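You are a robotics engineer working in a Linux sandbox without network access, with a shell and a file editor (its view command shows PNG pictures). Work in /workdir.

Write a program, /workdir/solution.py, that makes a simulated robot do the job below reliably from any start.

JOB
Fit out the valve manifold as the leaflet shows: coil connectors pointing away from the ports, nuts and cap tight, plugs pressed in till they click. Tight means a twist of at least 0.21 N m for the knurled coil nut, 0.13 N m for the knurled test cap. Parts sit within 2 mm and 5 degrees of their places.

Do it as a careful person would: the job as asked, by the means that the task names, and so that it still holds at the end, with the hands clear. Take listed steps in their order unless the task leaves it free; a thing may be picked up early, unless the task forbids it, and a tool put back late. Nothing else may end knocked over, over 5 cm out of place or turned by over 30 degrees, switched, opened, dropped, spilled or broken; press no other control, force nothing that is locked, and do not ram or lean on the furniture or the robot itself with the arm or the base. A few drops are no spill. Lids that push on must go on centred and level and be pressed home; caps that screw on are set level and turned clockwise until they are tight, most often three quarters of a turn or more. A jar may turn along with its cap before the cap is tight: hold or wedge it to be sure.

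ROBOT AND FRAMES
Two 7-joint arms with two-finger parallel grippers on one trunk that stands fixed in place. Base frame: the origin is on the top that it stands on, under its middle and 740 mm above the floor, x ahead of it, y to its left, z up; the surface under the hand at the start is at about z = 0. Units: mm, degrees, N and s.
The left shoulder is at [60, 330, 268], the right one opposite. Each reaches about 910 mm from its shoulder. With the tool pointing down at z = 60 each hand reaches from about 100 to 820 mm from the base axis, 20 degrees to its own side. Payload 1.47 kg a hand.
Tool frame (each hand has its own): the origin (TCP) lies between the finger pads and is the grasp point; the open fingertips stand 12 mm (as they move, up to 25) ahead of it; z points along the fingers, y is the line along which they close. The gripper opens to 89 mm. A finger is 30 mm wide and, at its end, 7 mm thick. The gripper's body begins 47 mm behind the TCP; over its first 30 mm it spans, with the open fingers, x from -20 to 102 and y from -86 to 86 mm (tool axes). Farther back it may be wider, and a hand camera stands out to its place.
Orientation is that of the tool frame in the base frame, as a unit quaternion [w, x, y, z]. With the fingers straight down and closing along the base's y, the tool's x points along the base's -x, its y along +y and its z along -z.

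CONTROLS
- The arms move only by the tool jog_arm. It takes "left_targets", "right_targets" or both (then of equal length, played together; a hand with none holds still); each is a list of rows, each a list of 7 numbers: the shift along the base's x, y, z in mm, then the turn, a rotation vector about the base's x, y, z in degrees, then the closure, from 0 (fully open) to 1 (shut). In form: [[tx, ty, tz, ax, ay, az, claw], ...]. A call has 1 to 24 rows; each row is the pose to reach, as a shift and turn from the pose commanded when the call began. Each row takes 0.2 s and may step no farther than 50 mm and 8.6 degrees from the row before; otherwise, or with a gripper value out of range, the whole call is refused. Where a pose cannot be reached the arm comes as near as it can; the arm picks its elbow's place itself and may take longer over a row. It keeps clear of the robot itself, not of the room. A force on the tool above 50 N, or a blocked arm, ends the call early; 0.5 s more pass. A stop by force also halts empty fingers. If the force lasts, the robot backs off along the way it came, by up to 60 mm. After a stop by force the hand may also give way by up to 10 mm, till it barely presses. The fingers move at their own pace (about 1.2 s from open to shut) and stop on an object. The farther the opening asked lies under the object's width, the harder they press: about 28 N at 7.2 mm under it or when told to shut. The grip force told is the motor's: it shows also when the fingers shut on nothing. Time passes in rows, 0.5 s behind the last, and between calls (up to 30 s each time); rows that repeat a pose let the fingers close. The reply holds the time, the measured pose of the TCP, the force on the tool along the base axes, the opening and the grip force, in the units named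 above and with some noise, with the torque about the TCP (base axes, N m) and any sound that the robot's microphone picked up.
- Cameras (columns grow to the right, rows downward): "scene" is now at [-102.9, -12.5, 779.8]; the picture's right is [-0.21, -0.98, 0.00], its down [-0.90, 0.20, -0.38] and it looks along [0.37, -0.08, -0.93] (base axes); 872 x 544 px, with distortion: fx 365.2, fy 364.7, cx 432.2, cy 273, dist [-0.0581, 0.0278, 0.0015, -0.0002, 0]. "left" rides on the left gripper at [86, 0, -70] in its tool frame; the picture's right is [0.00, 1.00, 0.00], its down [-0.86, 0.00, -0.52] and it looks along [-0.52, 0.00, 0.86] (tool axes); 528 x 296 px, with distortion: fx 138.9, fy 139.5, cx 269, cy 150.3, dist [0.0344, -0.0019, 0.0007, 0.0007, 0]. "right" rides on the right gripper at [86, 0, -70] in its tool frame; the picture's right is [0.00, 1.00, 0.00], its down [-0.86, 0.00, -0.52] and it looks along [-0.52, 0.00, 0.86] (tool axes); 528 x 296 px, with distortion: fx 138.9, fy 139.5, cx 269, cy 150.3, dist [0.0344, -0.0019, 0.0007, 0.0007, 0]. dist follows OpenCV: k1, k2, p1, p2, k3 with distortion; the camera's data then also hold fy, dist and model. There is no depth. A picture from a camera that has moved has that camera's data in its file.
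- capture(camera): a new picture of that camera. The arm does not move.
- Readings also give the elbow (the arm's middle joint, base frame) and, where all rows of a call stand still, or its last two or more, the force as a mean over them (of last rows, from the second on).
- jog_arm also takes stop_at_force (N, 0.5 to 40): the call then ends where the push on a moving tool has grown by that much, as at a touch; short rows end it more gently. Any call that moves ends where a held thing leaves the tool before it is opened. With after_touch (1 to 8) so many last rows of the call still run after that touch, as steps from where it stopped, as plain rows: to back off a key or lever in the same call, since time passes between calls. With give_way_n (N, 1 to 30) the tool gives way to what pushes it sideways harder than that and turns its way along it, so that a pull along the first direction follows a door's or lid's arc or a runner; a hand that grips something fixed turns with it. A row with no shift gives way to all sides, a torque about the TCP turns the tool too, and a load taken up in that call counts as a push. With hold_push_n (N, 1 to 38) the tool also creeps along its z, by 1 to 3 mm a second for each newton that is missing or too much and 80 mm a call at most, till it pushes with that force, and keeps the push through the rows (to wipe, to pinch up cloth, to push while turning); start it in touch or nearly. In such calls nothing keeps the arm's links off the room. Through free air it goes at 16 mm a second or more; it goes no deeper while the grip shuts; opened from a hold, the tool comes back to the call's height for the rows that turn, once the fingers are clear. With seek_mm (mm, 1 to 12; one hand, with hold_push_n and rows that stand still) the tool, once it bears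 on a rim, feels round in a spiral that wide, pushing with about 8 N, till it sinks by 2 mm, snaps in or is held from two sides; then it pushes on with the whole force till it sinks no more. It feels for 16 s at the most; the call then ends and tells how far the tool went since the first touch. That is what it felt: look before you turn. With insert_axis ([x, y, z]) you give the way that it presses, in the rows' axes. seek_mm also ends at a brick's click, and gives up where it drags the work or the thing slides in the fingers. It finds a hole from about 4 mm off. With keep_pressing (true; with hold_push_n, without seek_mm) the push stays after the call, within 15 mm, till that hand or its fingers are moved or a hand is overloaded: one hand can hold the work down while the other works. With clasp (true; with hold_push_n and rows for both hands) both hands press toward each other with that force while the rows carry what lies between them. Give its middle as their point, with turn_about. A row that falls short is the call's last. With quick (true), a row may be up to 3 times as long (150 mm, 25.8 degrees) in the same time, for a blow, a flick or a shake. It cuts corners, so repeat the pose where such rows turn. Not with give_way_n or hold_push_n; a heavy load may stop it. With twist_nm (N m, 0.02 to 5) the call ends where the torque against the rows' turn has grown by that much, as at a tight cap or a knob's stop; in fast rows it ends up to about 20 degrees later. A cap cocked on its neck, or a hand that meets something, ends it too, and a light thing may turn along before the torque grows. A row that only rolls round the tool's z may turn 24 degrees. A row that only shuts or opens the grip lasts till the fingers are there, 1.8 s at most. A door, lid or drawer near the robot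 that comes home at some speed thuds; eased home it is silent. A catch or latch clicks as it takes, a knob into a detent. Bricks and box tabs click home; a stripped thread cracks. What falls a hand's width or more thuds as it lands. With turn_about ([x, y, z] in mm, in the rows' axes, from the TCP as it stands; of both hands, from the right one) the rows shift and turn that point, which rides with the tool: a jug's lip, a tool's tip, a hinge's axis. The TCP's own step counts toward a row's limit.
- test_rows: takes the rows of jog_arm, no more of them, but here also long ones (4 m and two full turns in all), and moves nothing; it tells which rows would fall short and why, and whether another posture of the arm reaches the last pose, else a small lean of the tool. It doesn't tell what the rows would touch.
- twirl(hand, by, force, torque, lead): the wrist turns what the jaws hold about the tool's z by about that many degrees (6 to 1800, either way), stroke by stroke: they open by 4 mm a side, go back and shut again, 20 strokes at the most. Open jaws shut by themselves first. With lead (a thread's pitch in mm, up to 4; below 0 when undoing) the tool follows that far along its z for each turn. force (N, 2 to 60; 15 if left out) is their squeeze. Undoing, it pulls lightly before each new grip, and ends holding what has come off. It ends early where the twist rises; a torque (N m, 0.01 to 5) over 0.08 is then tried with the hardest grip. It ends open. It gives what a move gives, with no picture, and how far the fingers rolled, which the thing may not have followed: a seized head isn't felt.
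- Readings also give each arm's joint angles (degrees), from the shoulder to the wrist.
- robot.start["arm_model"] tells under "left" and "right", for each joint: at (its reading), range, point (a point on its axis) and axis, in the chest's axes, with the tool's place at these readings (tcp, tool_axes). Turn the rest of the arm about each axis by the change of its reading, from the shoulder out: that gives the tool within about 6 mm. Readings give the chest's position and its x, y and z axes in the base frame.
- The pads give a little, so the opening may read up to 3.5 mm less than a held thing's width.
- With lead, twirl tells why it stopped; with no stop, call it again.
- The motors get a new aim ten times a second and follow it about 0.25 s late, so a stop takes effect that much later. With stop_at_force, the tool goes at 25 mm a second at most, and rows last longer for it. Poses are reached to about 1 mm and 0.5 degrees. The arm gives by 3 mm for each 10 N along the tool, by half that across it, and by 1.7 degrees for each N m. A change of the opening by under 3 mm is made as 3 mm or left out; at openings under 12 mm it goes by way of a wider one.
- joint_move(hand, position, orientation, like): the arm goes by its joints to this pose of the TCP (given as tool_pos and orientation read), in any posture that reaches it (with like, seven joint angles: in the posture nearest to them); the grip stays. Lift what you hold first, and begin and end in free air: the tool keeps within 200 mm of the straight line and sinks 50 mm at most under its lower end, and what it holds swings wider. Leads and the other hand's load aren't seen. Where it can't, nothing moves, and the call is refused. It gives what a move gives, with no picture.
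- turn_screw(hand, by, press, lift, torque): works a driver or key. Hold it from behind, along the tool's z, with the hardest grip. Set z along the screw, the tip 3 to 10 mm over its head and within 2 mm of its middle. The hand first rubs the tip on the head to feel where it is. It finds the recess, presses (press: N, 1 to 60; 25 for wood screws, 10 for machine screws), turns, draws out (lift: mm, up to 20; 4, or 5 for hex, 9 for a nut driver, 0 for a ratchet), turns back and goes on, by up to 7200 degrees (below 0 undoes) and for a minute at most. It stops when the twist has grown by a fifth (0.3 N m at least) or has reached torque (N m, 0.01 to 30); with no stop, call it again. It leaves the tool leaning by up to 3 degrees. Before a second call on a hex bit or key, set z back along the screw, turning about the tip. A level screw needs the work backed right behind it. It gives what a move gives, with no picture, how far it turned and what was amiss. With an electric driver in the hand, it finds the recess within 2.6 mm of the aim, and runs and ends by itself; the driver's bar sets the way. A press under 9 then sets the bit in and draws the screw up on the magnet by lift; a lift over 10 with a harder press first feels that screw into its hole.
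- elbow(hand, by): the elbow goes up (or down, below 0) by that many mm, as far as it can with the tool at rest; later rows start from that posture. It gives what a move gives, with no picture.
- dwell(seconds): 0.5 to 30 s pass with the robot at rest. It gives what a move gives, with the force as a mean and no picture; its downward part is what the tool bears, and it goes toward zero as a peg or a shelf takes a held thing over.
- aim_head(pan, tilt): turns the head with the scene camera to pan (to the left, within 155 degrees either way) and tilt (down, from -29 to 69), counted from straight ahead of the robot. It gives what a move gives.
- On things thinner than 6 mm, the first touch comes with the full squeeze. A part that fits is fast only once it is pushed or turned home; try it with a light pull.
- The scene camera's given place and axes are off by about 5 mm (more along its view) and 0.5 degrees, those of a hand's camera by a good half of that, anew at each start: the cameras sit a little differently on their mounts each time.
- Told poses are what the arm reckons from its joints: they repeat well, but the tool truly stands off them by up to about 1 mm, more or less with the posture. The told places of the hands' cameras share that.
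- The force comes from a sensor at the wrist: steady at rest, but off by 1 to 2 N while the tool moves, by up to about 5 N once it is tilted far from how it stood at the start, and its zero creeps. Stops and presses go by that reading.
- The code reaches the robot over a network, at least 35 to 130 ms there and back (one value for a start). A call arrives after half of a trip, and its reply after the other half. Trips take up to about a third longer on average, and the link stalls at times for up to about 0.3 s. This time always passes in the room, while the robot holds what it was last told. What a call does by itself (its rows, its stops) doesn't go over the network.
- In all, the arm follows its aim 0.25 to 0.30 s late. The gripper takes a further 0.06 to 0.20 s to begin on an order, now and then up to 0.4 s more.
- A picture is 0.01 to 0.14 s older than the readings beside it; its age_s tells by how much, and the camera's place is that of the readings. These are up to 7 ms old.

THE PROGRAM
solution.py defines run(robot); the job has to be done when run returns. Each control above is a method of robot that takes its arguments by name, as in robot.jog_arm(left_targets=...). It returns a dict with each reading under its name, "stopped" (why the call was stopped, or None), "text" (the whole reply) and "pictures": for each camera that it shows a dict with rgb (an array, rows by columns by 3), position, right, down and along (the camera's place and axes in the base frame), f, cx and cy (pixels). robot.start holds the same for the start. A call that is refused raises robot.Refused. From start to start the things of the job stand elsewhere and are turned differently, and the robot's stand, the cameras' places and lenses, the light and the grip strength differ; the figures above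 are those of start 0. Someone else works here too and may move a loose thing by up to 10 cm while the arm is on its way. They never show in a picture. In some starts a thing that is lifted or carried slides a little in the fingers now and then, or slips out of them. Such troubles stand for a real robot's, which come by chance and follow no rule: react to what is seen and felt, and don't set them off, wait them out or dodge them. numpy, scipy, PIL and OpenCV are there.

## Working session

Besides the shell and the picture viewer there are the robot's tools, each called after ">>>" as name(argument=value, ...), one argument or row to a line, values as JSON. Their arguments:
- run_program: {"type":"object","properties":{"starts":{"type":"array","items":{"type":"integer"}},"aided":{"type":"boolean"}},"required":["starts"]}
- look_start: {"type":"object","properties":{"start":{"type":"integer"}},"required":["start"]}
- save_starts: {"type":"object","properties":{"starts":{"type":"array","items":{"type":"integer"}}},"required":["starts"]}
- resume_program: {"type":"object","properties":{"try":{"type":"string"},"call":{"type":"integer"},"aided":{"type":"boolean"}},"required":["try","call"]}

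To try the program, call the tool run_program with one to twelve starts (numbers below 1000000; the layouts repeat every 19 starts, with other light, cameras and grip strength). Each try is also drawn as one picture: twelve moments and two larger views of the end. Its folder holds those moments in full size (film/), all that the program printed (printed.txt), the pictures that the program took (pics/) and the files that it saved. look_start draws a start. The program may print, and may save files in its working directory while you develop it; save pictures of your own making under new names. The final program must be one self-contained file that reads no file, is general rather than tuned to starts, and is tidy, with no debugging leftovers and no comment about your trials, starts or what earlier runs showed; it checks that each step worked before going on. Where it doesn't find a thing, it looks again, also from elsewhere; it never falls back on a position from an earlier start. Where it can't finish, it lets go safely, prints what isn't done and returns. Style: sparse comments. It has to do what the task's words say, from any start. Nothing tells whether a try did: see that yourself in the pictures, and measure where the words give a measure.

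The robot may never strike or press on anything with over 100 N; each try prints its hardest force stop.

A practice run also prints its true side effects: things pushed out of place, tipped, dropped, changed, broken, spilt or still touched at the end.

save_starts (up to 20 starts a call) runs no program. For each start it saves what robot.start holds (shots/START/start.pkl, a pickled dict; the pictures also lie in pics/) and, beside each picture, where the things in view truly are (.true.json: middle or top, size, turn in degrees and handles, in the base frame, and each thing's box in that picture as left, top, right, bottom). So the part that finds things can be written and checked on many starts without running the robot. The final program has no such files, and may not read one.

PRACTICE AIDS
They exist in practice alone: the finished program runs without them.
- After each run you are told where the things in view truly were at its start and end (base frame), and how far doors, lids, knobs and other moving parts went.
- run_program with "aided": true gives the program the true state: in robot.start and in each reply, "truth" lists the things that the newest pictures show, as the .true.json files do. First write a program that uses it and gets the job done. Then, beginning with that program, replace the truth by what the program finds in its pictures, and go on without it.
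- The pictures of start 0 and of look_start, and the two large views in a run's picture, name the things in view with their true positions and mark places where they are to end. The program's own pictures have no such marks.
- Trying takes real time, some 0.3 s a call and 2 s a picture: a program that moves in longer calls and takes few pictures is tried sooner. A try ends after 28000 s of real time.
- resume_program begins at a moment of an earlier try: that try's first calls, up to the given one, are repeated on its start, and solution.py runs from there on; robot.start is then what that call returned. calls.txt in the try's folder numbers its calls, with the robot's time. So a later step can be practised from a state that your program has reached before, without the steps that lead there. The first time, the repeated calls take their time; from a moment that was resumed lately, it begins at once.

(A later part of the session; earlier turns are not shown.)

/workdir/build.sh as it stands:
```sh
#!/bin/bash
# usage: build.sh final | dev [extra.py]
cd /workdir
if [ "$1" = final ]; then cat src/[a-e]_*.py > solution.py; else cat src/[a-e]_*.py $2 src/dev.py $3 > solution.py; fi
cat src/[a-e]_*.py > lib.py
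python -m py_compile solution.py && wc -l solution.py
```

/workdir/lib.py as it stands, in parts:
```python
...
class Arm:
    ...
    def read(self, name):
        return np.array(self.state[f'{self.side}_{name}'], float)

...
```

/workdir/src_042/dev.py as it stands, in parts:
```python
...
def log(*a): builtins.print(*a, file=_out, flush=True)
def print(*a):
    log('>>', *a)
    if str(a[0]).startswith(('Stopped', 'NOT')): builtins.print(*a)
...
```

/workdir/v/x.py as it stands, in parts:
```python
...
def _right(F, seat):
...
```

```bash
cd /workdir; sed -n '123,136p' runs/044_start101/out.txt | cut -c1-260; python - <<'E'
import pickle,zlib,cv2,numpy as np
P=pickle.loads(zlib.decompress(open('runs/044_start101/log.pkz','rb').read()))
t=[]
for i in (15,18,19,22,24,25,26,27,28):
    p=list(P[i]['pictures'].values())[0]
    im=cv2.resize(p['rgb'][...,::-1].copy(),(528,296)); cv2.putText(im,str(i),(3,14),0,0.5,(0,0,255),1); t.append(im)
cv2.imwrite('/tmp/m.png',np.vstack([np.hstack(t[i:i+3]) for i in range(0,9,3)]))
E
grep -B3 "MISHAP the part slipped" runs/03[4-8]_start*/out.txt runs/04[13]_start*/out.txt | grep "left the tool" | cut -c1-150 | head -30
```

```text
#108 capture left pic 25
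   loose greyco~(99,223)0.48 greyco~(217,7)0.80
>> move coil grey left 0.0 [224.4   0.6  34.7 200.  -38. ] [ 216.6 -227.8   29.2  180.    52. ] 0.0 False up=[-0.  0. -1.] yaw -223
#109 jog l t380 [224.8, 1.1, 79.5] yaw 136.3 tilt -37.9 F [1.5, 0.5, -0.3] Mz 0.09 w 53.7 q [12, 34, 51, 114, -12, 81, 29]    
#110 capture left pic 26
>> hover coil grey 0.80 [217.2   7.5  22. ] up=[-0.  0. -1.] yaw -232 [-0.   0.1  0. ]
#111 jog l t388 [223.0, -0.5, 35.1] yaw 128.3 tilt -38.3 F [1.6, 0.0, -0.1] Mz 0.09 w 53.7 q [17, 41, 48, 112, -20, 79, 27] {'stop_at_force': 6}   
#112 jog l t390 [222.9, -0.5, 35.1] yaw 128.3 tilt -38.2 F [1.26, -0.09, 0.03] Mz 0.09 w 38.1 q [17, 41, 48, 112, -20, 79, 27]    
#113 jog l t393 [320.5, -151.8, 174.8] yaw 122.3 tilt 8.8 F [0.6, -0.6, -1.5] Mz 0.01 w 38.1 q [9, 21, 58, 113, -26, 49, 22]    
#114 jog l t395 [216.2, -228.8, 175.3] yaw 105.6 tilt 34.1 F [0.0, -0.2, 0.8] Mz 0.02 w 0.0 q [21, 16, 50, 127, -46, 12, 36]  thud stopped in row 8 (left hand): the held thing left the tool; the commanded pose is now the measured o 
>> MISHAP the part slipped out of the fingers
#115 jog l t396 [216.3, -229.0, 174.9] yaw 105.7 tilt 34.0 F [0.0, -0.3, 0.66] Mz 0.04 w 6.1 q [22, 16, 50, 127, -46, 12, 36]  thud  
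#116 capture left pic 27
   loose greyco~(99,223)0.48
runs/034_start57/out.txt-#416 jog r t961 [320.4, -184.5, 175.0] yaw -121.3 tilt -11.8 F [0.0, 0.6, 0.7] Mz -0.02 w 0.0 q [17, -22, 15, 146, 0, 66, -28
runs/034_start60/out.txt-#102 jog l t200 [350.6, -59.6, 174.3] yaw -143.6 tilt 0.1 F [0.4, 0.1, 0.2] Mz 0.0 w 0.0 q [7, 9, 48, 119, -9, 55, 96]  thud 
runs/035_start59/out.txt-#162 jog r t370 [336.7, -176.0, 174.4] yaw -52.9 tilt -0.2 F [0.0, 0.5, -0.1] Mz 0.02 w 0.0 q [64, -32, -33, 151, -20, 58, -8
runs/035_start59/out.txt-#293 jog r t729 [360.4, -7.7, 175.2] yaw -125.9 tilt 0.2 F [-0.6, 0.0, -0.1] Mz 0.03 w 0.0 q [20, -2, 26, 128, 1, 53, -8]  th
runs/035_start65/out.txt-#211 jog r t517 [319.0, -276.4, 174.6] yaw -59.3 tilt -0.2 F [0.0, 0.7, -0.3] Mz -0.01 w 0.0 q [18, -40, -6, 160, -5, 60, -10
runs/035_start71/out.txt-#296 jog r t712 [328.0, 177.5, 174.9] yaw -131.7 tilt -0.0 F [0.0, 0.4, 0.1] Mz 0.01 w 0.0 q [49, 23, 15, 96, -7, 62, 18]   s
runs/038_start73/out.txt-#222 jog r t512 [320.2, -111.6, 175.1] yaw -110.5 tilt -0.2 F [-0.2, -0.3, 0.3] Mz -0.01 w 0.0 q [48, -22, -8, 147, -4, 54, -
runs/038_start73/out.txt-#354 jog l t820 [319.5, 29.4, 175.0] yaw 172.7 tilt 0.3 F [-0.5, 0.1, 0.5] Mz 0.02 w 0.0 q [53, -10, -4, 137, -1, 53, 43]  th
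runs/038_start77/out.txt-#46 jog r t99 [347.8, -35.5, 175.4] yaw -156.3 tilt 0.0 F [0.4, 0.3, 0.3] Mz 0.0 w 0.0 q [-8, -12, 52, 134, 11, 54, 13]  thud
runs/038_start78/out.txt-#66 jog l t130 [320.3, 119.7, 174.7] yaw 160.5 tilt 0.1 F [0.4, 0.7, -0.1] Mz -0.01 w 0.0 q [-7, -31, 44, 147, 24, 59, -1]  t
runs/038_start79/out.txt-#155 jog l t332 [394.9, -215.1, 174.7] yaw 39.5 tilt -0.2 F [-0.1, -0.3, 0.3] Mz 0.0 w 0.0 q [27, 47, 50, 73, -35, 76, -64]  
runs/038_start79/out.txt-#237 jog r t533 [344.8, -264.2, 175.1] yaw 169.9 tilt -24.9 F [0.1, -0.3, -0.7] Mz -0.03 w 0.0 q [-116, -54, 94, 116, -136, -
runs/038_start82/out.txt-#88 jog l t178 [273.5, 608.4, 175.1] yaw -132.0 tilt 0.3 F [0.2, 0.2, 0.3] Mz 0.01 w 0.0 q [-47, -20, -6, 146, -2, 54, -3]   
runs/038_start82/out.txt-#121 jog l t256 [319.9, 478.3, 175.0] yaw -58.6 tilt -0.2 F [-0.1, 0.3, 0.0] Mz 0.0 w 21.3 q [12, -39, -39, 153, -27, 62, 114
runs/038_start82/out.txt-#521 jog l t1192 [253.5, 338.4, 175.1] yaw -178.2 tilt -11.7 F [-0.4, -0.2, 0.4] Mz 0.01 w 0.0 q [137, 56, -144, 160, 25, 83,
runs/038_start82/out.txt-#550 jog r t1260 [389.4, 192.1, 175.0] yaw -35.9 tilt -24.7 F [0.5, -0.3, 0.6] Mz -0.03 w 0.0 q [91, 40, -36, 79, -2, 70, -82
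runs/041_start84/out.txt-#198 jog r t471 [319.7, -358.3, 175.5] yaw -99.2 tilt 0.2 F [0.3, 0.1, -0.3] Mz 0.01 w 0.0 q [0, -41, -6, 160, -5, 60, -83]  
runs/041_start91/out.txt-#45 jog l t95 [386.9, 179.1, 175.0] yaw -178.3 tilt 0.3 F [0.1, 0.3, 0.2] Mz 0.01 w 6.7 q [-20, -24, 43, 144, 20, 56, 10]   s
runs/043_start101/out.txt-#87 jog l t177 [319.8, 600.8, 174.9] yaw -137.5 tilt 0.1 F [0.4, -0.1, -0.3] Mz -0.01 w 0.0 q [-42, -14, -4, 141, -1, 53, -3
```

View /tmp/m.png

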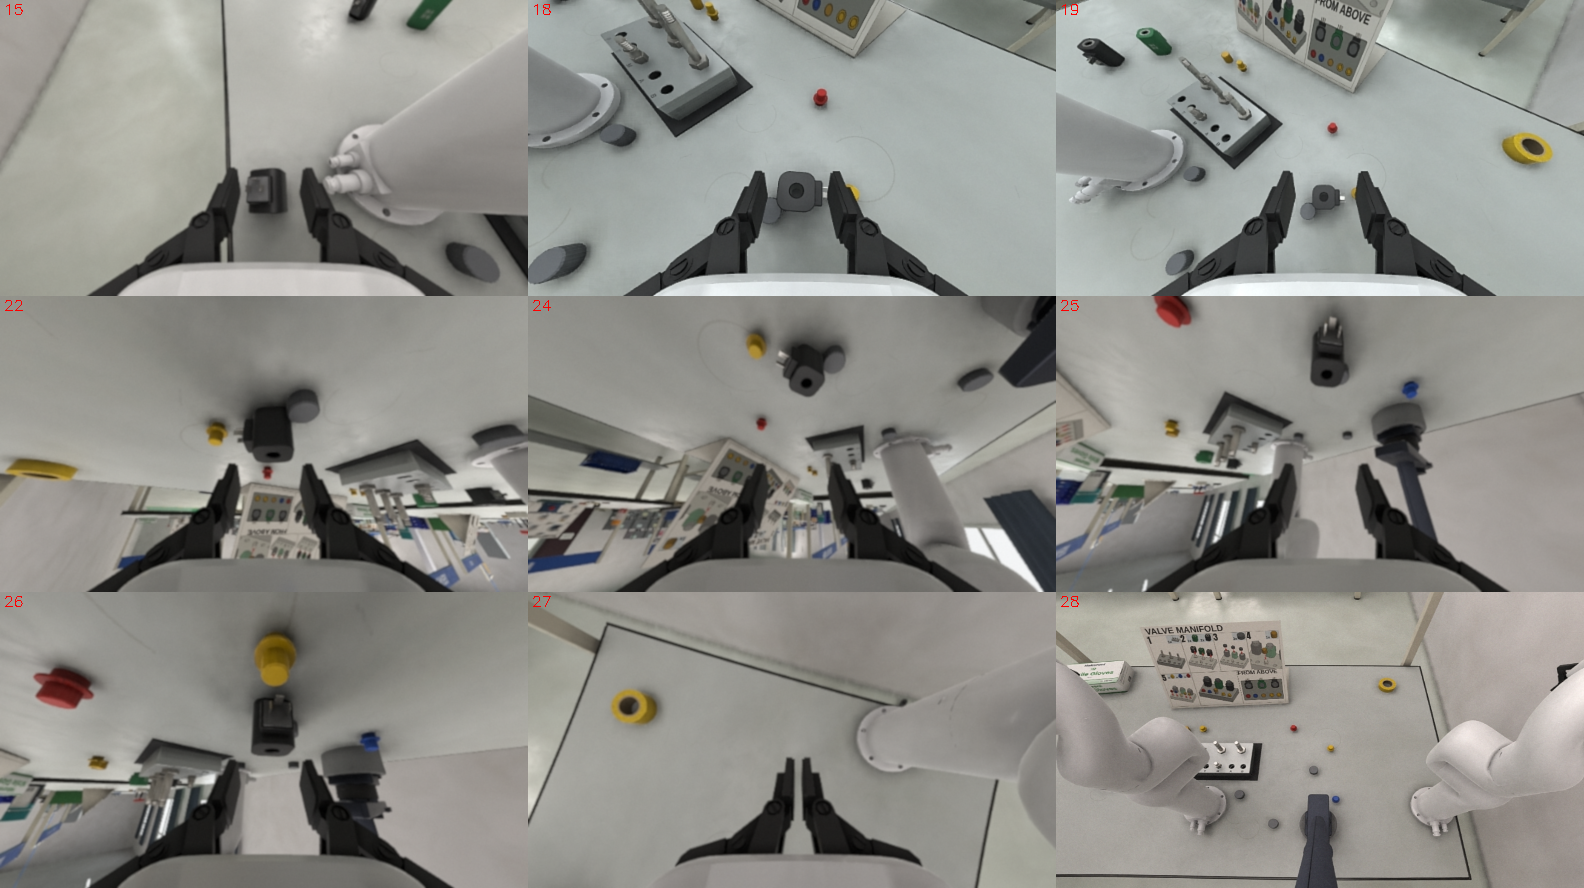

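```bash
cd /workdir && ./build.sh final && diff solution.py solution_042_final.py; awk 'length>120' solution.py | wc -l; grep -c "open(\|pickle\|builtins" solution.py
```

```text
1538 solution.py
788,794d787
<     def way_out(self, pose):
<         """Waypoints from the pose to the lane; from behind the arm's own base they go round its outer side."""
<         ahead, aside = pose[:2] - self.base
<         if ahead > -40 or abs(aside) > 120:
<             return [pose, np.r_[np.clip(pose[0], *LANE), pose[1:]]]
<         return [pose, *(np.r_[x, self.base[1] + 220 * self.sign, pose[2:]] for x in (min(pose[0], -90), LANE[0]))]
< 
804c797,798
<         return [over_start, *self.way_out(first), *self.way_out(last)[::-1], over_goal, goal]
---
>         lane = [np.r_[np.clip(pose[0], *LANE), pose[1:]] for pose in (first, last)]
>         return [over_start, first, *lane, last, over_goal, goal]
988c982
<         return (-125 < part.centre[0] < 560 and abs(part.centre[1] - self.manifold.origin[1]) < 650
---
>         return (-95 < part.centre[0] < 560 and abs(part.centre[1] - self.manifold.origin[1]) < 650
0
0
```

>>> run_program(
  starts=[106,107,108,109,110,111,112,113,114,120],
)

```text
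start 106: the program ran to its end; ended at 978 s after 399 calls; force stops 0; side effects: none; picture: runs/045_start106/film.png
truly, at the start (base frame, mm): solenoid coil middle [102.0, 150.0, 22.0], turned -56.0 degrees; solenoid coil middle [300.0, 254.0, 22.0], turned -29.0 degrees; solenoid coil middle [213.0, 453.0, 22.0], turned 131.0 degrees; knurled coil nut middle [285.0, -162.0, 8.0], turned 120.0 degrees; knurled coil nut middle [88.0, -232.0, 8.0], turned 152.0 degrees; knurled coil nut middle [388.0, -256.0, 8.0], turned -105.0 degrees; knurled test cap middle [397.0, 217.0, 10.0], turned -24.0 degrees; port plug middle [91.0, -75.0, 12.0], turned -165.0 degrees; port plug middle [232.0, -220.0, 12.0], turned -113.0 degrees; port plug middle [429.0, -181.0, 12.0], turned 173.0 degrees; port plug middle [42.0, -135.0, 12.0], turned 125.0 degrees; leaflet middle [589.0, 106.0, 133.0], turned -88.0 degrees; valve manifold middle [265.0, 50.0, 50.0], turned -90.0 degrees
truly, at the end (base frame, mm): solenoid coil middle [301.0, 112.0, 65.0], turned -90.0 degrees; solenoid coil middle [300.0, 50.0, 65.0], turned -91.0 degrees; solenoid coil middle [300.0, -12.0, 65.0], turned -90.0 degrees; knurled coil nut middle [291.0, 50.0, 95.0], turned -145.0 degrees; knurled coil nut middle [291.0, -12.0, 95.0], turned -171.0 degrees; knurled coil nut middle [291.0, 112.0, 95.0], turned 20.0 degrees; knurled test cap middle [233.0, 50.0, 61.0], turned -16.0 degrees; port plug middle [233.0, 124.0, 38.0], turned -25.0 degrees; port plug middle [233.0, 89.0, 38.0], turned -53.0 degrees; port plug middle [233.0, 11.0, 38.0], turned 166.0 degrees; port plug middle [233.0, -24.0, 38.0], turned 90.0 degrees; box of nitrile gloves middle [620.0, 580.0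, 33.0], turned -84.0 degrees; insulating tape middle [600.0, -500.0, 10.0], turned -90.0 degrees

start 107: the program ran to its end; ended at 894 s after 371 calls; force stops 0; side effects: none; picture: runs/045_start107/film.png
truly, at the start (base frame, mm): solenoid coil middle [385.0, 162.0, 22.0], turned -61.0 degrees; solenoid coil middle [382.0, 310.0, 22.0], turned -153.0 degrees; solenoid coil middle [291.0, -126.0, 22.0], turned -55.0 degrees; knurled coil nut middle [154.0, 141.0, 8.0], turned 138.0 degrees; knurled coil nut middle [438.0, -88.0, 8.0], turned 177.0 degrees; knurled coil nut middle [346.0, -288.0, 8.0], turned 7.0 degrees; knurled test cap middle [362.0, 386.0, 10.0], turned 22.0 degrees; port plug middle [115.0, 16.0, 12.0], turned 174.0 degrees; port plug middle [440.0, -139.0, 12.0], turned 36.0 degrees; port plug middle [43.0, -175.0, 12.0], turned -151.0 degrees; port plug middle [434.0, 42.0, 12.0], turned 118.0 degrees; leaflet middle [584.0, 50.0, 133.0], turned -90.0 degrees; valve manifold middle [265.0, 50.0, 50.0], turned -90.0 degrees
truly, at the end (base frame, mm): solenoid coil middle [301.0, 112.0, 65.0], turned -90.0 degrees; solenoid coil middle [300.0, 50.0, 65.0], turned -91.0 degrees; solenoid coil middle [301.0, -12.0, 65.0], turned -90.0 degrees; knurled coil nut middle [291.0, 50.0, 95.0], turned -149.0 degrees; knurled coil nut middle [291.0, -12.0, 95.0], turned -10.0 degrees; knurled coil nut middle [291.0, 112.0, 95.0], turned 98.0 degrees; knurled test cap middle [233.0, 50.0, 61.0], turned 17.0 degrees; port plug middle [233.0, 124.0, 38.0], turned 35.0 degrees; port plug middle [233.0, 89.0, 38.0], turned -145.0 degrees; port plug middle [233.0, -24.0, 38.0], turned -103.0 degrees; port plug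 middle [233.0, 11.0, 38.0], turned -83.0 degrees; box of nitrile gloves middle [620.0, 580.0, 33.0], turned -84.0 degrees; insulating tape middle [600.0, -500.0, 10.0], turned -90.0 degrees

start 108: the program ran to its end; ended at 927 s after 398 calls; force stops 0; side effects: none; picture: runs/045_start108/film.png
truly, at the start (base frame, mm): solenoid coil middle [407.0, 353.0, 22.0], turned -130.0 degrees; solenoid coil middle [77.0, 527.0, 22.0], turned -158.0 degrees; solenoid coil middle [120.0, 140.0, 22.0], turned -175.0 degrees; knurled coil nut middle [279.0, 59.0, 8.0], turned -136.0 degrees; knurled coil nut middle [382.0, -26.0, 8.0], turned -100.0 degrees; knurled coil nut middle [161.0, -24.0, 8.0], turned 23.0 degrees; knurled test cap middle [413.0, 290.0, 10.0], turned -122.0 degrees; port plug middle [416.0, 37.0, 12.0], turned -101.0 degrees; port plug middle [228.0, 4.0, 12.0], turned 78.0 degrees; port plug middle [37.0, 98.0, 12.0], turned 96.0 degrees; port plug middle [409.0, 115.0, 12.0], turned -117.0 degrees; leaflet middle [581.0, 226.0, 133.0], turned -92.0 degrees; valve manifold middle [265.0, 250.0, 50.0], turned -90.0 degrees; box of nitrile gloves middle [620.0, 780.0, 33.0], turned -84.0 degrees
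truly, at the end (base frame, mm): solenoid coil middle [301.0, 312.0, 65.0], turned -90.0 degrees; solenoid coil middle [301.0, 250.0, 65.0], turned -90.0 degrees; solenoid coil middle [301.0, 188.0, 65.0], turned -90.0 degrees; knurled coil nut middle [291.0, 312.0, 95.0], turned -14.0 degrees; knurled coil nut middle [291.0, 250.0, 95.0], turned 21.0 degrees; knurled coil nut middle [291.0, 188.0, 95.0], turned 143.0 degrees; knurled test cap middle [233.0, 250.0, 61.0], turned -121.0 degrees; port plug middle [233.0, 324.0, 38.0], turned -8.0 degrees; port plug middle [233.0, 289.0, 38.0], turned 71.0 degrees; port plug middle [233.0, 176.0, 38.0], turned 94.0 degrees; port plug middle [233.0, 211.0, 38.0], turned -63.0 degrees; box of nitrile gloves middle [620.0, 780.0, 33.0], turned -84.0 degrees

start 109: the program ran to its end; ended at 965 s after 409 calls; force stops 0; side effects: none; picture: runs/045_start109/film.png
truly, at the start (base frame, mm): solenoid coil middle [397.0, 162.0, 22.0], turned -22.0 degrees; solenoid coil middle [217.0, 223.0, 22.0], turned 115.0 degrees; solenoid coil middle [102.0, -13.0, 22.0], turned 175.0 degrees; knurled coil nut middle [129.0, -267.0, 8.0], turned 177.0 degrees; knurled coil nut middle [380.0, -14.0, 8.0], turned 10.0 degrees; knurled coil nut middle [83.0, -154.0, 8.0], turned 29.0 degrees; knurled test cap middle [331.0, 218.0, 10.0], turned 100.0 degrees; port plug middle [241.0, -200.0, 12.0], turned -8.0 degrees; port plug middle [365.0, -82.0, 12.0], turned 94.0 degrees; port plug middle [172.0, -158.0, 12.0], turned 29.0 degrees; port plug middle [218.0, -108.0, 12.0], turned 49.0 degrees; leaflet middle [588.0, 91.0, 133.0], turned -87.0 degrees; valve manifold middle [265.0, 50.0, 50.0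], turned -90.0 degrees
truly, at the end (base frame, mm): solenoid coil middle [301.0, 112.0, 65.0], turned -90.0 degrees; solenoid coil middle [300.0, 50.0, 65.0], turned -90.0 degrees; solenoid coil middle [300.0, -12.0, 65.0], turned -90.0 degrees; knurled coil nut middle [291.0, -12.0, 95.0], turned -100.0 degrees; knurled coil nut middle [291.0, 112.0, 95.0], turned 177.0 degrees; knurled coil nut middle [291.0, 50.0, 95.0], turned 87.0 degrees; knurled test cap middle [233.0, 50.0, 61.0], turned 112.0 degrees; port plug middle [233.0, 124.0, 38.0], turned 25.0 degrees; port plug middle [233.0, 89.0, 38.0], turned 108.0 degrees; port plug middle [233.0, -24.0, 38.0], turned 34.0 degrees; port plug middle [233.0, 11.0, 38.0], turned 69.0 degrees; box of nitrile gloves middle [620.0, 580.0, 33.0], turned -84.0 degrees; insulating tape middle [600.0, -500.0, 10.0], turned -90.0 degrees

start 110: the program ran to its end; ended at 1064 s after 428 calls; force stops 0; side effects: none; picture: runs/045_start110/film.png
truly, at the start (base frame, mm): solenoid coil middle [251.0, 314.0, 22.0], turned 69.0 degrees; solenoid coil middle [338.0, 531.0, 22.0], turned 173.0 degrees; solenoid coil middle [414.0, 175.0, 22.0], turned -88.0 degrees; knurled coil nut middle [84.0, -32.0, 8.0], turned 130.0 degrees; knurled coil nut middle [194.0, -239.0, 8.0], turned 41.0 degrees; knurled coil nut middle [107.0, -149.0, 8.0], turned -146.0 degrees; knurled test cap middle [324.0, 303.0, 10.0], turned -79.0 degrees; port plug middle [203.0, -108.0, 12.0], turned -109.0 degrees; port plug middle [409.0, 76.0, 12.0], turned -84.0 degrees; port plug middle [306.0, -18.0, 12.0], turned 140.0 degrees; port plug middle [118.0, 25.0, 12.0], turned 72.0 degrees; leaflet middle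 [600.0, 151.0, 133.0], turned -88.0 degrees; valve manifold middle [265.0, 150.0, 50.0], turned -90.0 degrees; box of nitrile gloves middle [620.0, 680.0, 33.0], turned -84.0 degrees
truly, at the end (base frame, mm): solenoid coil middle [301.0, 87.0, 65.0], turned -90.0 degrees; solenoid coil middle [300.0, 149.0, 65.0], turned -91.0 degrees; solenoid coil middle [301.0, 212.0, 65.0], turned -90.0 degrees; knurled coil nut middle [291.0, 88.0, 95.0], turned -147.0 degrees; knurled coil nut middle [291.0, 150.0, 95.0], turned 148.0 degrees; knurled coil nut middle [291.0, 212.0, 95.0], turned -80.0 degrees; knurled test cap middle [233.0, 150.0, 61.0], turned -76.0 degrees; port plug middle [233.0, 224.0, 38.0], turned -66.0 degrees; port plug middle [233.0, 189.0, 38.0], turned -59.0 degrees; port plug middle [233.0, 111.0, 38.0], turned 151.0 degrees; port plug middle [233.0, 76.0, 38.0], turned -31.0 degrees; box of nitrile gloves middle [620.0, 680.0, 33.0], turned -84.0 degrees; insulating tape middle [600.0, -400.0, 10.0], turned -90.0 degrees

start 111: the program ran to its end; ended at 888 s after 382 calls; force stops 0; side effects: none; picture: runs/045_start111/film.png
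truly, at the start (base frame, mm): solenoid coil middle [241.0, 382.0, 22.0], turned 33.0 degrees; solenoid coil middle [510.0, 328.0, 22.0], turned -97.0 degrees; knurled coil nut middle [401.0, 56.0, 8.0], turned 6.0 degrees; knurled coil nut middle [144.0, -116.0, 8.0], turned -158.0 degrees; knurled coil nut middle [394.0, 9.0, 8.0], turned -94.0 degrees; knurled test cap middle [397.0, 426.0, 10.0], turned -30.0 degrees; port plug middle [144.0, 178.0, 12.0], turned 29.0 degrees; port plug middle [292.0, -111.0, 12.0], turned 155.0 degrees; port plug middle [380.0, 129.0, 12.0], turned 129.0 degrees; port plug middle [371.0, 298.0, 12.0], turned -81.0 degrees; leaflet middle [553.0, 45.0, 133.0], turned -89.0 degrees; valve manifold middle [265.0, 150.0, 50.0], turned -90.0 degrees; box of nitrile gloves middle [620.0, 680.0, 33.0], turned -84.0 degrees
truly, at the end (base frame, mm): solenoid coil middle [301.0, 88.0, 65.0], turned -89.0 degrees; solenoid coil middle [301.0, 150.0, 65.0], turned -90.0 degrees; solenoid coil middle [300.0, 212.0, 65.0], turned -91.0 degrees; knurled coil nut middle [291.0, 150.0, 95.0], turned -112.0 degrees; knurled coil nut middle [291.0, 88.0, 95.0], turned -66.0 degrees; knurled coil nut middle [291.0, 212.0, 95.0], turned 135.0 degrees; knurled test cap middle [233.0, 150.0, 61.0], turned -44.0 degrees; port plug middle [233.0, 224.0, 38.0], turned -11.0 degrees; port plug middle [233.0, 189.0, 38.0], turned 178.0 degrees; port plug middle [233.0, 76.0, 38.0], turned 93.0 degrees; port plug middle [233.0, 111.0, 38.0], turned -126.0 degrees; box of nitrile gloves middle [620.0, 680.0, 33.0], turned -84.0 degrees; insulating tape middle [600.0, -400.0, 10.0], turned -90.0 degrees

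start 112: the program ran to its end; ended at 1258 s after 518 calls; force stops 0; side effects: none; picture: runs/045_start112/film.png
truly, at the start (base frame, mm): solenoid coil middle [302.0, 127.0, 22.0], turned -10.0 degrees; solenoid coil middle [100.0, 205.0, 22.0], turned -103.0 degrees; solenoid coil middle [367.0, 217.0, 22.0], turned -26.0 degrees; knurled coil nut middle [125.0, -1.0, 8.0], turned 2.0 degrees; knurled coil nut middle [201.0, -223.0, 8.0], turned -11.0 degrees; knurled coil nut middle [383.0, -223.0, 8.0], turned -5.0 degrees; knurled test cap middle [371.0, -29.0, 10.0], turned -13.0 degrees; port plug middle [260.0, -326.0, 12.0], turned 13.0 degrees; port plug middle [417.0, -160.0, 12.0], turned 87.0 degrees; port plug middle [392.0, -92.0, 12.0], turned 125.0 degrees; port plug middle [330.0, -364.0, 12.0], turned -151.0 degrees; leaflet middle [567.0, -58.0, 133.0], turned -90.0 degrees; valve manifold middle [265.0, -50.0, 50.0], turned -90.0 degrees
truly, at the end (base frame, mm): solenoid coil middle [301.0, -112.0, 65.0], turned -90.0 degrees; solenoid coil middle [301.0, -50.0, 65.0], turned -90.0 degrees; solenoid coil middle [301.0, 12.0, 65.0], turned -90.0 degrees; knurled coil nut middle [291.0, -112.0, 95.0], turned 115.0 degrees; knurled coil nut middle [291.0, -50.0, 95.0], turned 85.0 degrees; knurled coil nut middle [291.0, 12.0, 95.0], turned 94.0 degrees; knurled test cap middle [233.0, -50.0, 61.0], turned 51.0 degrees; port plug middle [233.0, 24.0, 38.0], turned 54.0 degrees; port plug middle [233.0, -11.0, 38.0], turned -114.0 degrees; port plug middle [233.0, -89.0, 38.0], turned 180.0 degrees; port plug middle [233.0, -124.0, 38.0], turned -93.0 degrees; insulating tape middle [600.0, -600.0, 10.0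], turned -90.0 degrees; box of nitrile gloves middle [620.0, 480.0, 33.0], turned -84.0 degrees

start 113: the program ran to its end; ended at 896 s after 380 calls; force stops 0; side effects: none; picture: runs/045_start113/film.png
truly, at the start (base frame, mm): solenoid coil middle [91.0, 108.0, 22.0], turned -168.0 degrees; solenoid coil middle [262.0, 318.0, 22.0], turned 146.0 degrees; solenoid coil middle [350.0, -14.0, 22.0], turned 169.0 degrees; knurled coil nut middle [362.0, 302.0, 8.0], turned -28.0 degrees; knurled coil nut middle [394.0, -92.0, 8.0], turned -51.0 degrees; knurled coil nut middle [162.0, 153.0, 8.0], turned 43.0 degrees; knurled test cap middle [401.0, 136.0, 10.0], turned 158.0 degrees; port plug middle [130.0, -143.0, 12.0], turned -158.0 degrees; port plug middle [142.0, -55.0, 12.0], turned -83.0 degrees; port plug middle [185.0, -61.0, 12.0], turned -104.0 degrees; port plug middle [290.0, -51.0, 12.0], turned 95.0 degrees; leaflet middle [578.0, 129.0, 133.0], turned -96.0 degrees; valve manifold middle [265.0, 150.0, 50.0], turned -90.0 degrees
truly, at the end (base frame, mm): solenoid coil middle [301.0, 88.0, 65.0], turned -90.0 degrees; solenoid coil middle [301.0, 150.0, 65.0], turned -90.0 degrees; solenoid coil middle [301.0, 212.0, 65.0], turned -90.0 degrees; knurled coil nut middle [291.0, 212.0, 95.0], turned 23.0 degrees; knurled coil nut middle [291.0, 150.0, 95.0], turned 65.0 degrees; knurled coil nut middle [291.0, 88.0, 95.0], turned 158.0 degrees; knurled test cap middle [233.0, 150.0, 61.0], turned -179.0 degrees; port plug middle [233.0, 224.0, 38.0], turned -139.0 degrees; port plug middle [233.0, 189.0, 38.0], turned 125.0 degrees; port plug middle [233.0, 76.0, 38.0], turned -103.0 degrees; port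 plug middle [233.0, 111.0, 38.0], turned 99.0 degrees; box of nitrile gloves middle [620.0, 680.0, 33.0], turned -84.0 degrees; insulating tape middle [600.0, -400.0, 10.0], turned -90.0 degrees

start 114: the program ran to its end; ended at 936 s after 398 calls; force stops 0; side effects: none; picture: runs/045_start114/film.png
truly, at the start (base frame, mm): solenoid coil middle [294.0, 136.0, 22.0], turned 17.0 degrees; solenoid coil middle [99.0, 155.0, 22.0], turned 155.0 degrees; solenoid coil middle [291.0, 238.0, 22.0], turned -46.0 degrees; knurled coil nut middle [229.0, 130.0, 8.0], turned -145.0 degrees; knurled coil nut middle [319.0, -258.0, 8.0], turned -179.0 degrees; knurled coil nut middle [420.0, -47.0, 8.0], turned 40.0 degrees; knurled test cap middle [160.0, 66.0, 10.0], turned 12.0 degrees; port plug middle [189.0, -341.0, 12.0], turned 144.0 degrees; port plug middle [370.0, -229.0, 12.0], turned -57.0 degrees; port plug middle [168.0, -222.0, 12.0], turned 148.0 degrees; port plug middle [158.0, -118.0, 12.0], turned 162.0 degrees; leaflet middle [582.0, -68.0, 133.0], turned -87.0 degrees; valve manifold middle [265.0, -50.0, 50.0], turned -90.0 degrees; box of nitrile gloves middle [620.0, 480.0, 33.0], turned -84.0 degrees
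truly, at the end (base frame, mm): solenoid coil middle [300.0, -112.0, 65.0], turned -91.0 degrees; solenoid coil middle [300.0, -50.0, 65.0], turned -90.0 degrees; solenoid coil middle [300.0, 12.0, 65.0], turned -90.0 degrees; knurled coil nut middle [291.0, -50.0, 95.0], turned -79.0 degrees; knurled coil nut middle [291.0, 12.0, 95.0], turned -93.0 degrees; knurled coil nut middle [291.0, -112.0, 95.0], turned -109.0 degrees; knurled test cap middle [233.0, -50.0, 61.0], turned 92.0 degrees; port plug middle [233.0, 24.0, 38.0], turned -149.0 degrees; port plug middle [233.0, -11.0, 38.0], turned 7.0 degrees; port plug middle [233.0, -124.0, 38.0], turned -96.0 degrees; port plug middle [233.0, -89.0, 38.0], turned 151.0 degrees; insulating tape middle [600.0, -600.0, 10.0], turned -90.0 degrees; box of nitrile gloves middle [620.0, 480.0, 33.0], turned -84.0 degrees

start 120: the program ran to its end; ended at 1025 s after 433 calls; force stops 0; side effects: none; picture: runs/045_start120/film.png
truly, at the start (base frame, mm): solenoid coil middle [136.0, 654.0, 22.0], turned 126.0 degrees; solenoid coil middle [251.0, 617.0, 22.0], turned -38.0 degrees; solenoid coil middle [9.0, 488.0, 22.0], turned 103.0 degrees; knurled coil nut middle [5.0, 125.0, 8.0], turned 125.0 degrees; knurled coil nut middle [95.0, 232.0, 8.0], turned -162.0 degrees; knurled coil nut middle [190.0, 9.0, 8.0], turned 93.0 degrees; knurled test cap middle [337.0, 446.0, 10.0], turned -6.0 degrees; port plug middle [344.0, 84.0, 12.0], turned 19.0 degrees; port plug middle [81.0, -50.0, 12.0], turned 40.0 degrees; port plug middle [262.0, -38.0, 12.0], turned 58.0 degrees; port plug middle [340.0, 388.0, 12.0], turned -48.0 degrees; leaflet middle [544.0, 323.0, 133.0],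 turned -87.0 degrees; valve manifold middle [215.0, 300.0, 50.0], turned -90.0 degrees
truly, at the end (base frame, mm): solenoid coil middle [251.0, 238.0, 65.0], turned -90.0 degrees; solenoid coil middle [251.0, 300.0, 65.0], turned -90.0 degrees; solenoid coil middle [251.0, 362.0, 65.0], turned -90.0 degrees; knurled coil nut middle [241.0, 300.0, 95.0], turned -71.0 degrees; knurled coil nut middle [241.0, 238.0, 95.0], turned -50.0 degrees; knurled coil nut middle [241.0, 362.0, 95.0], turned -120.0 degrees; knurled test cap middle [183.0, 300.0, 61.0], turned -51.0 degrees; port plug middle [183.0, 261.0, 38.0], turned 90.0 degrees; port plug middle [183.0, 226.0, 38.0], turned -85.0 degrees; box of nitrile gloves middle [570.0, 830.0, 33.0], turned -84.0 degrees; leaflet middle [544.0, 323.0, 133.0], turned -87.0 degrees; valve manifold middle [215.0, 300.0, 50.0], turned -90.0 degrees
```

```bash
cd /workdir; for d in runs/045_start*; do echo $d $(wc -l < $d/calls.txt) $(cat $d/printed.txt); cmp $d/solution.py solution.py; done
```

```text
runs/045_start106 399
runs/045_start107 371
runs/045_start108 398
runs/045_start109 409
runs/045_start110 428
runs/045_start111 382
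runs/045_start112 518
runs/045_start113 380
runs/045_start114 398
runs/045_start120 433
```

```bash
cd /workdir && python - <<'E'
import glob,json,cv2,numpy as np,os
t=[]
for d in sorted(glob.glob('runs/045_start*')):
    for f in sorted(glob.glob(d+'/pics/*_left.png')+glob.glob(d+'/pics/*_right.png')):
        im=cv2.imread(f); g=im.max(2)/np.median(im[:150].max(2))
        # fingers nearly shut: dark right beside the middle column, low in the picture
        if g[205:245,252:260].mean()<0.33 and g[205:245,279:287].mean()<0.33 and g[195:235,205:228].mean()>0.42:
            im=cv2.resize(im,(352,197)); cv2.putText(im,d[14:]+' '+os.path.basename(f),(3,14),0,0.45,(0,0,255),1); t.append(im)
print(len(t)); t=t[:25]
while len(t)%5 or not t: t.append(np.zeros((197,352,3),np.uint8))
cv2.imwrite('/tmp/m.png',np.vstack([np.hstack(t[i:i+5]) for i in range(0,len(t),5)]))
fs=sorted(glob.glob('runs/045_start120/pics/*_left.png'))
e=sorted(glob.glob('runs/045_start120/film/*'))
print(fs[-1],e[-3:])
cv2.imwrite('/tmp/n.png',cv2.resize(cv2.imread(fs[-1]),None,fx=2,fy=2,interpolation=cv2.INTER_CUBIC))
E
```

```text
9
runs/045_start120/pics/479_left.png ['runs/045_start120/film/09_762s.png', 'runs/045_start120/film/10_892s.png', 'runs/045_start120/film/11_1025s.png']
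```

View /tmp/m.png

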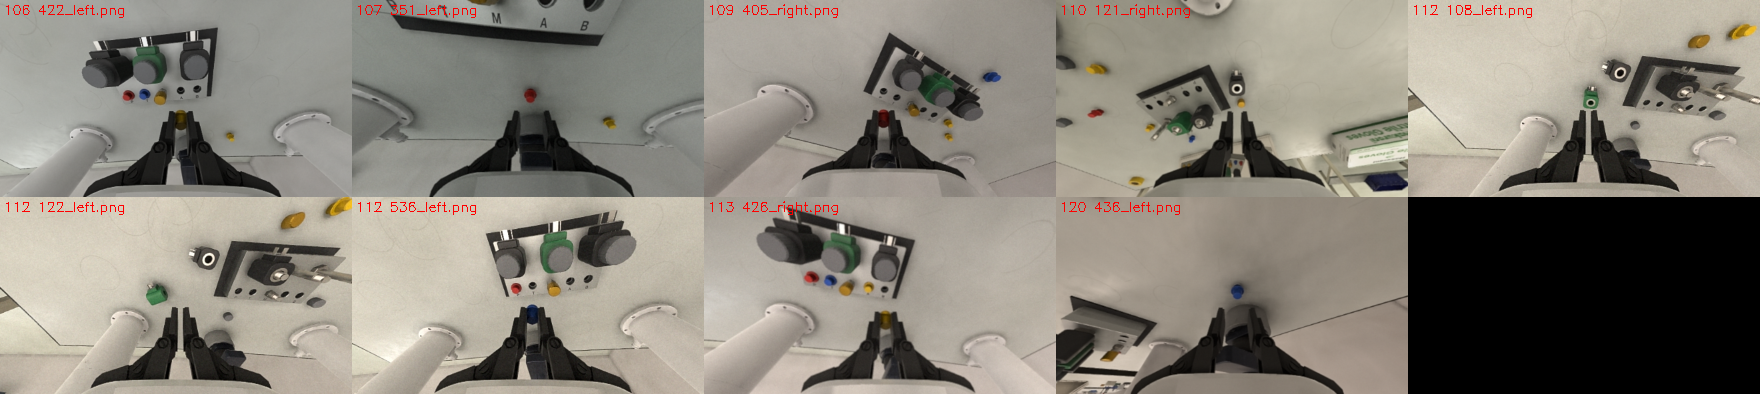

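View /tmp/n.png

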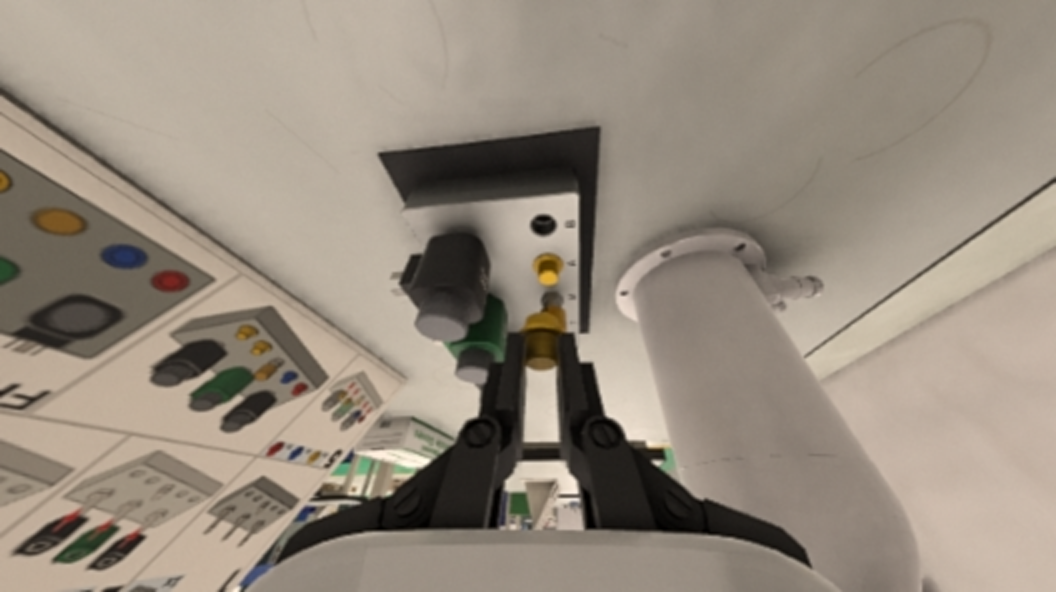

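```bash
cd /workdir && python - <<'E'
import glob,cv2,numpy as np,os
fs=sorted(glob.glob('runs/045_start120/pics/*_left.png'))[-6:]
t=[]
for f in fs:
    im=cv2.resize(cv2.imread(f)[20:230,110:430],None,fx=1.8,fy=1.8,interpolation=cv2.INTER_CUBIC); cv2.putText(im,os.path.basename(f),(3,14),0,0.5,(0,0,255),1); t.append(im)
cv2.imwrite('/tmp/n.png',np.vstack([np.hstack(t[:3]),np.hstack(t[3:])]))
E
cmp solution.py runs/045_start120/solution.py && echo same
```

```text
same
```

View /tmp/n.png

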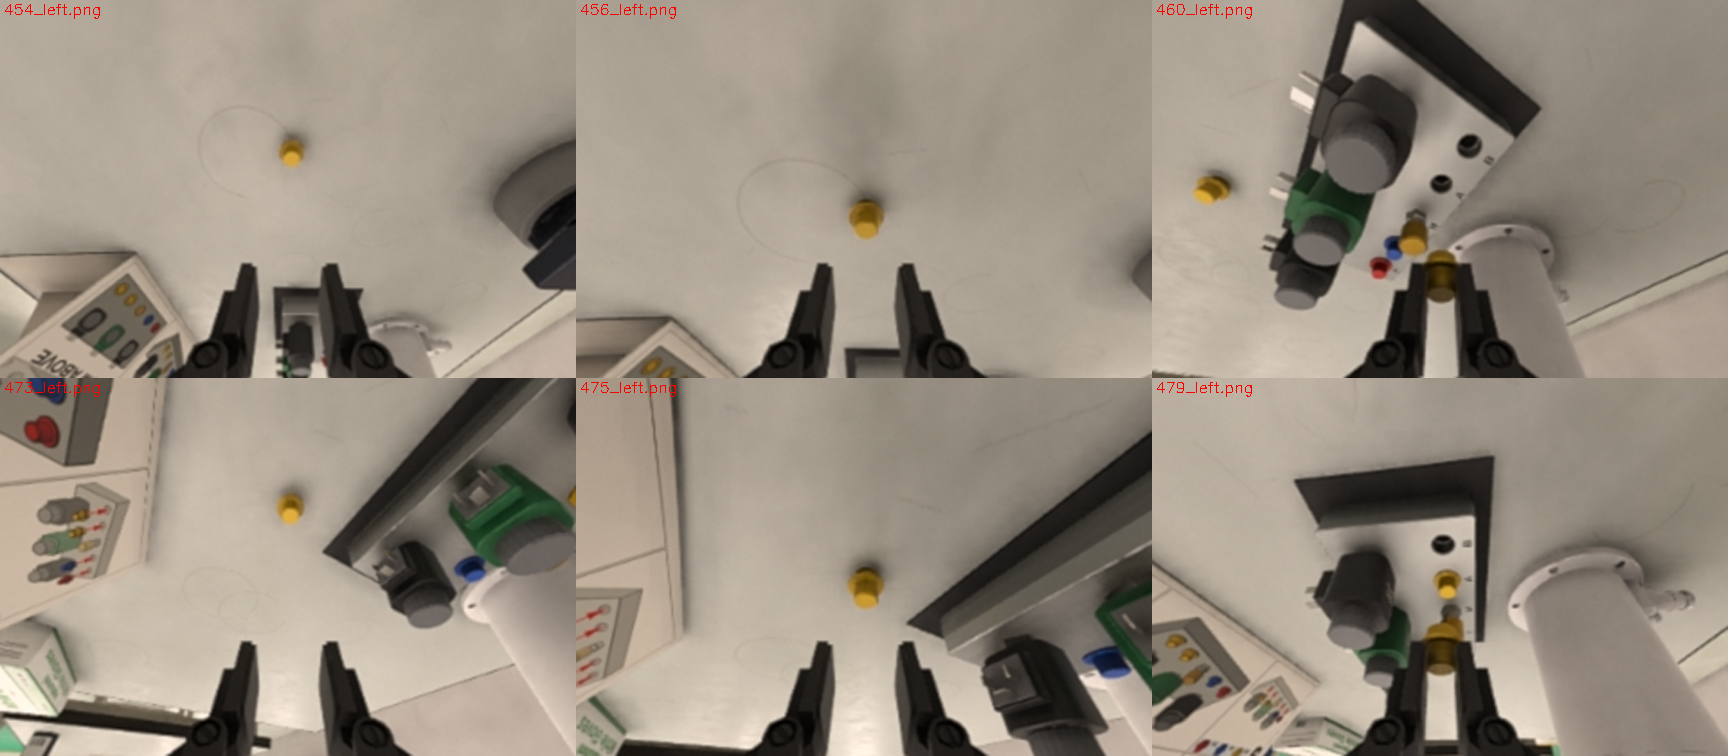

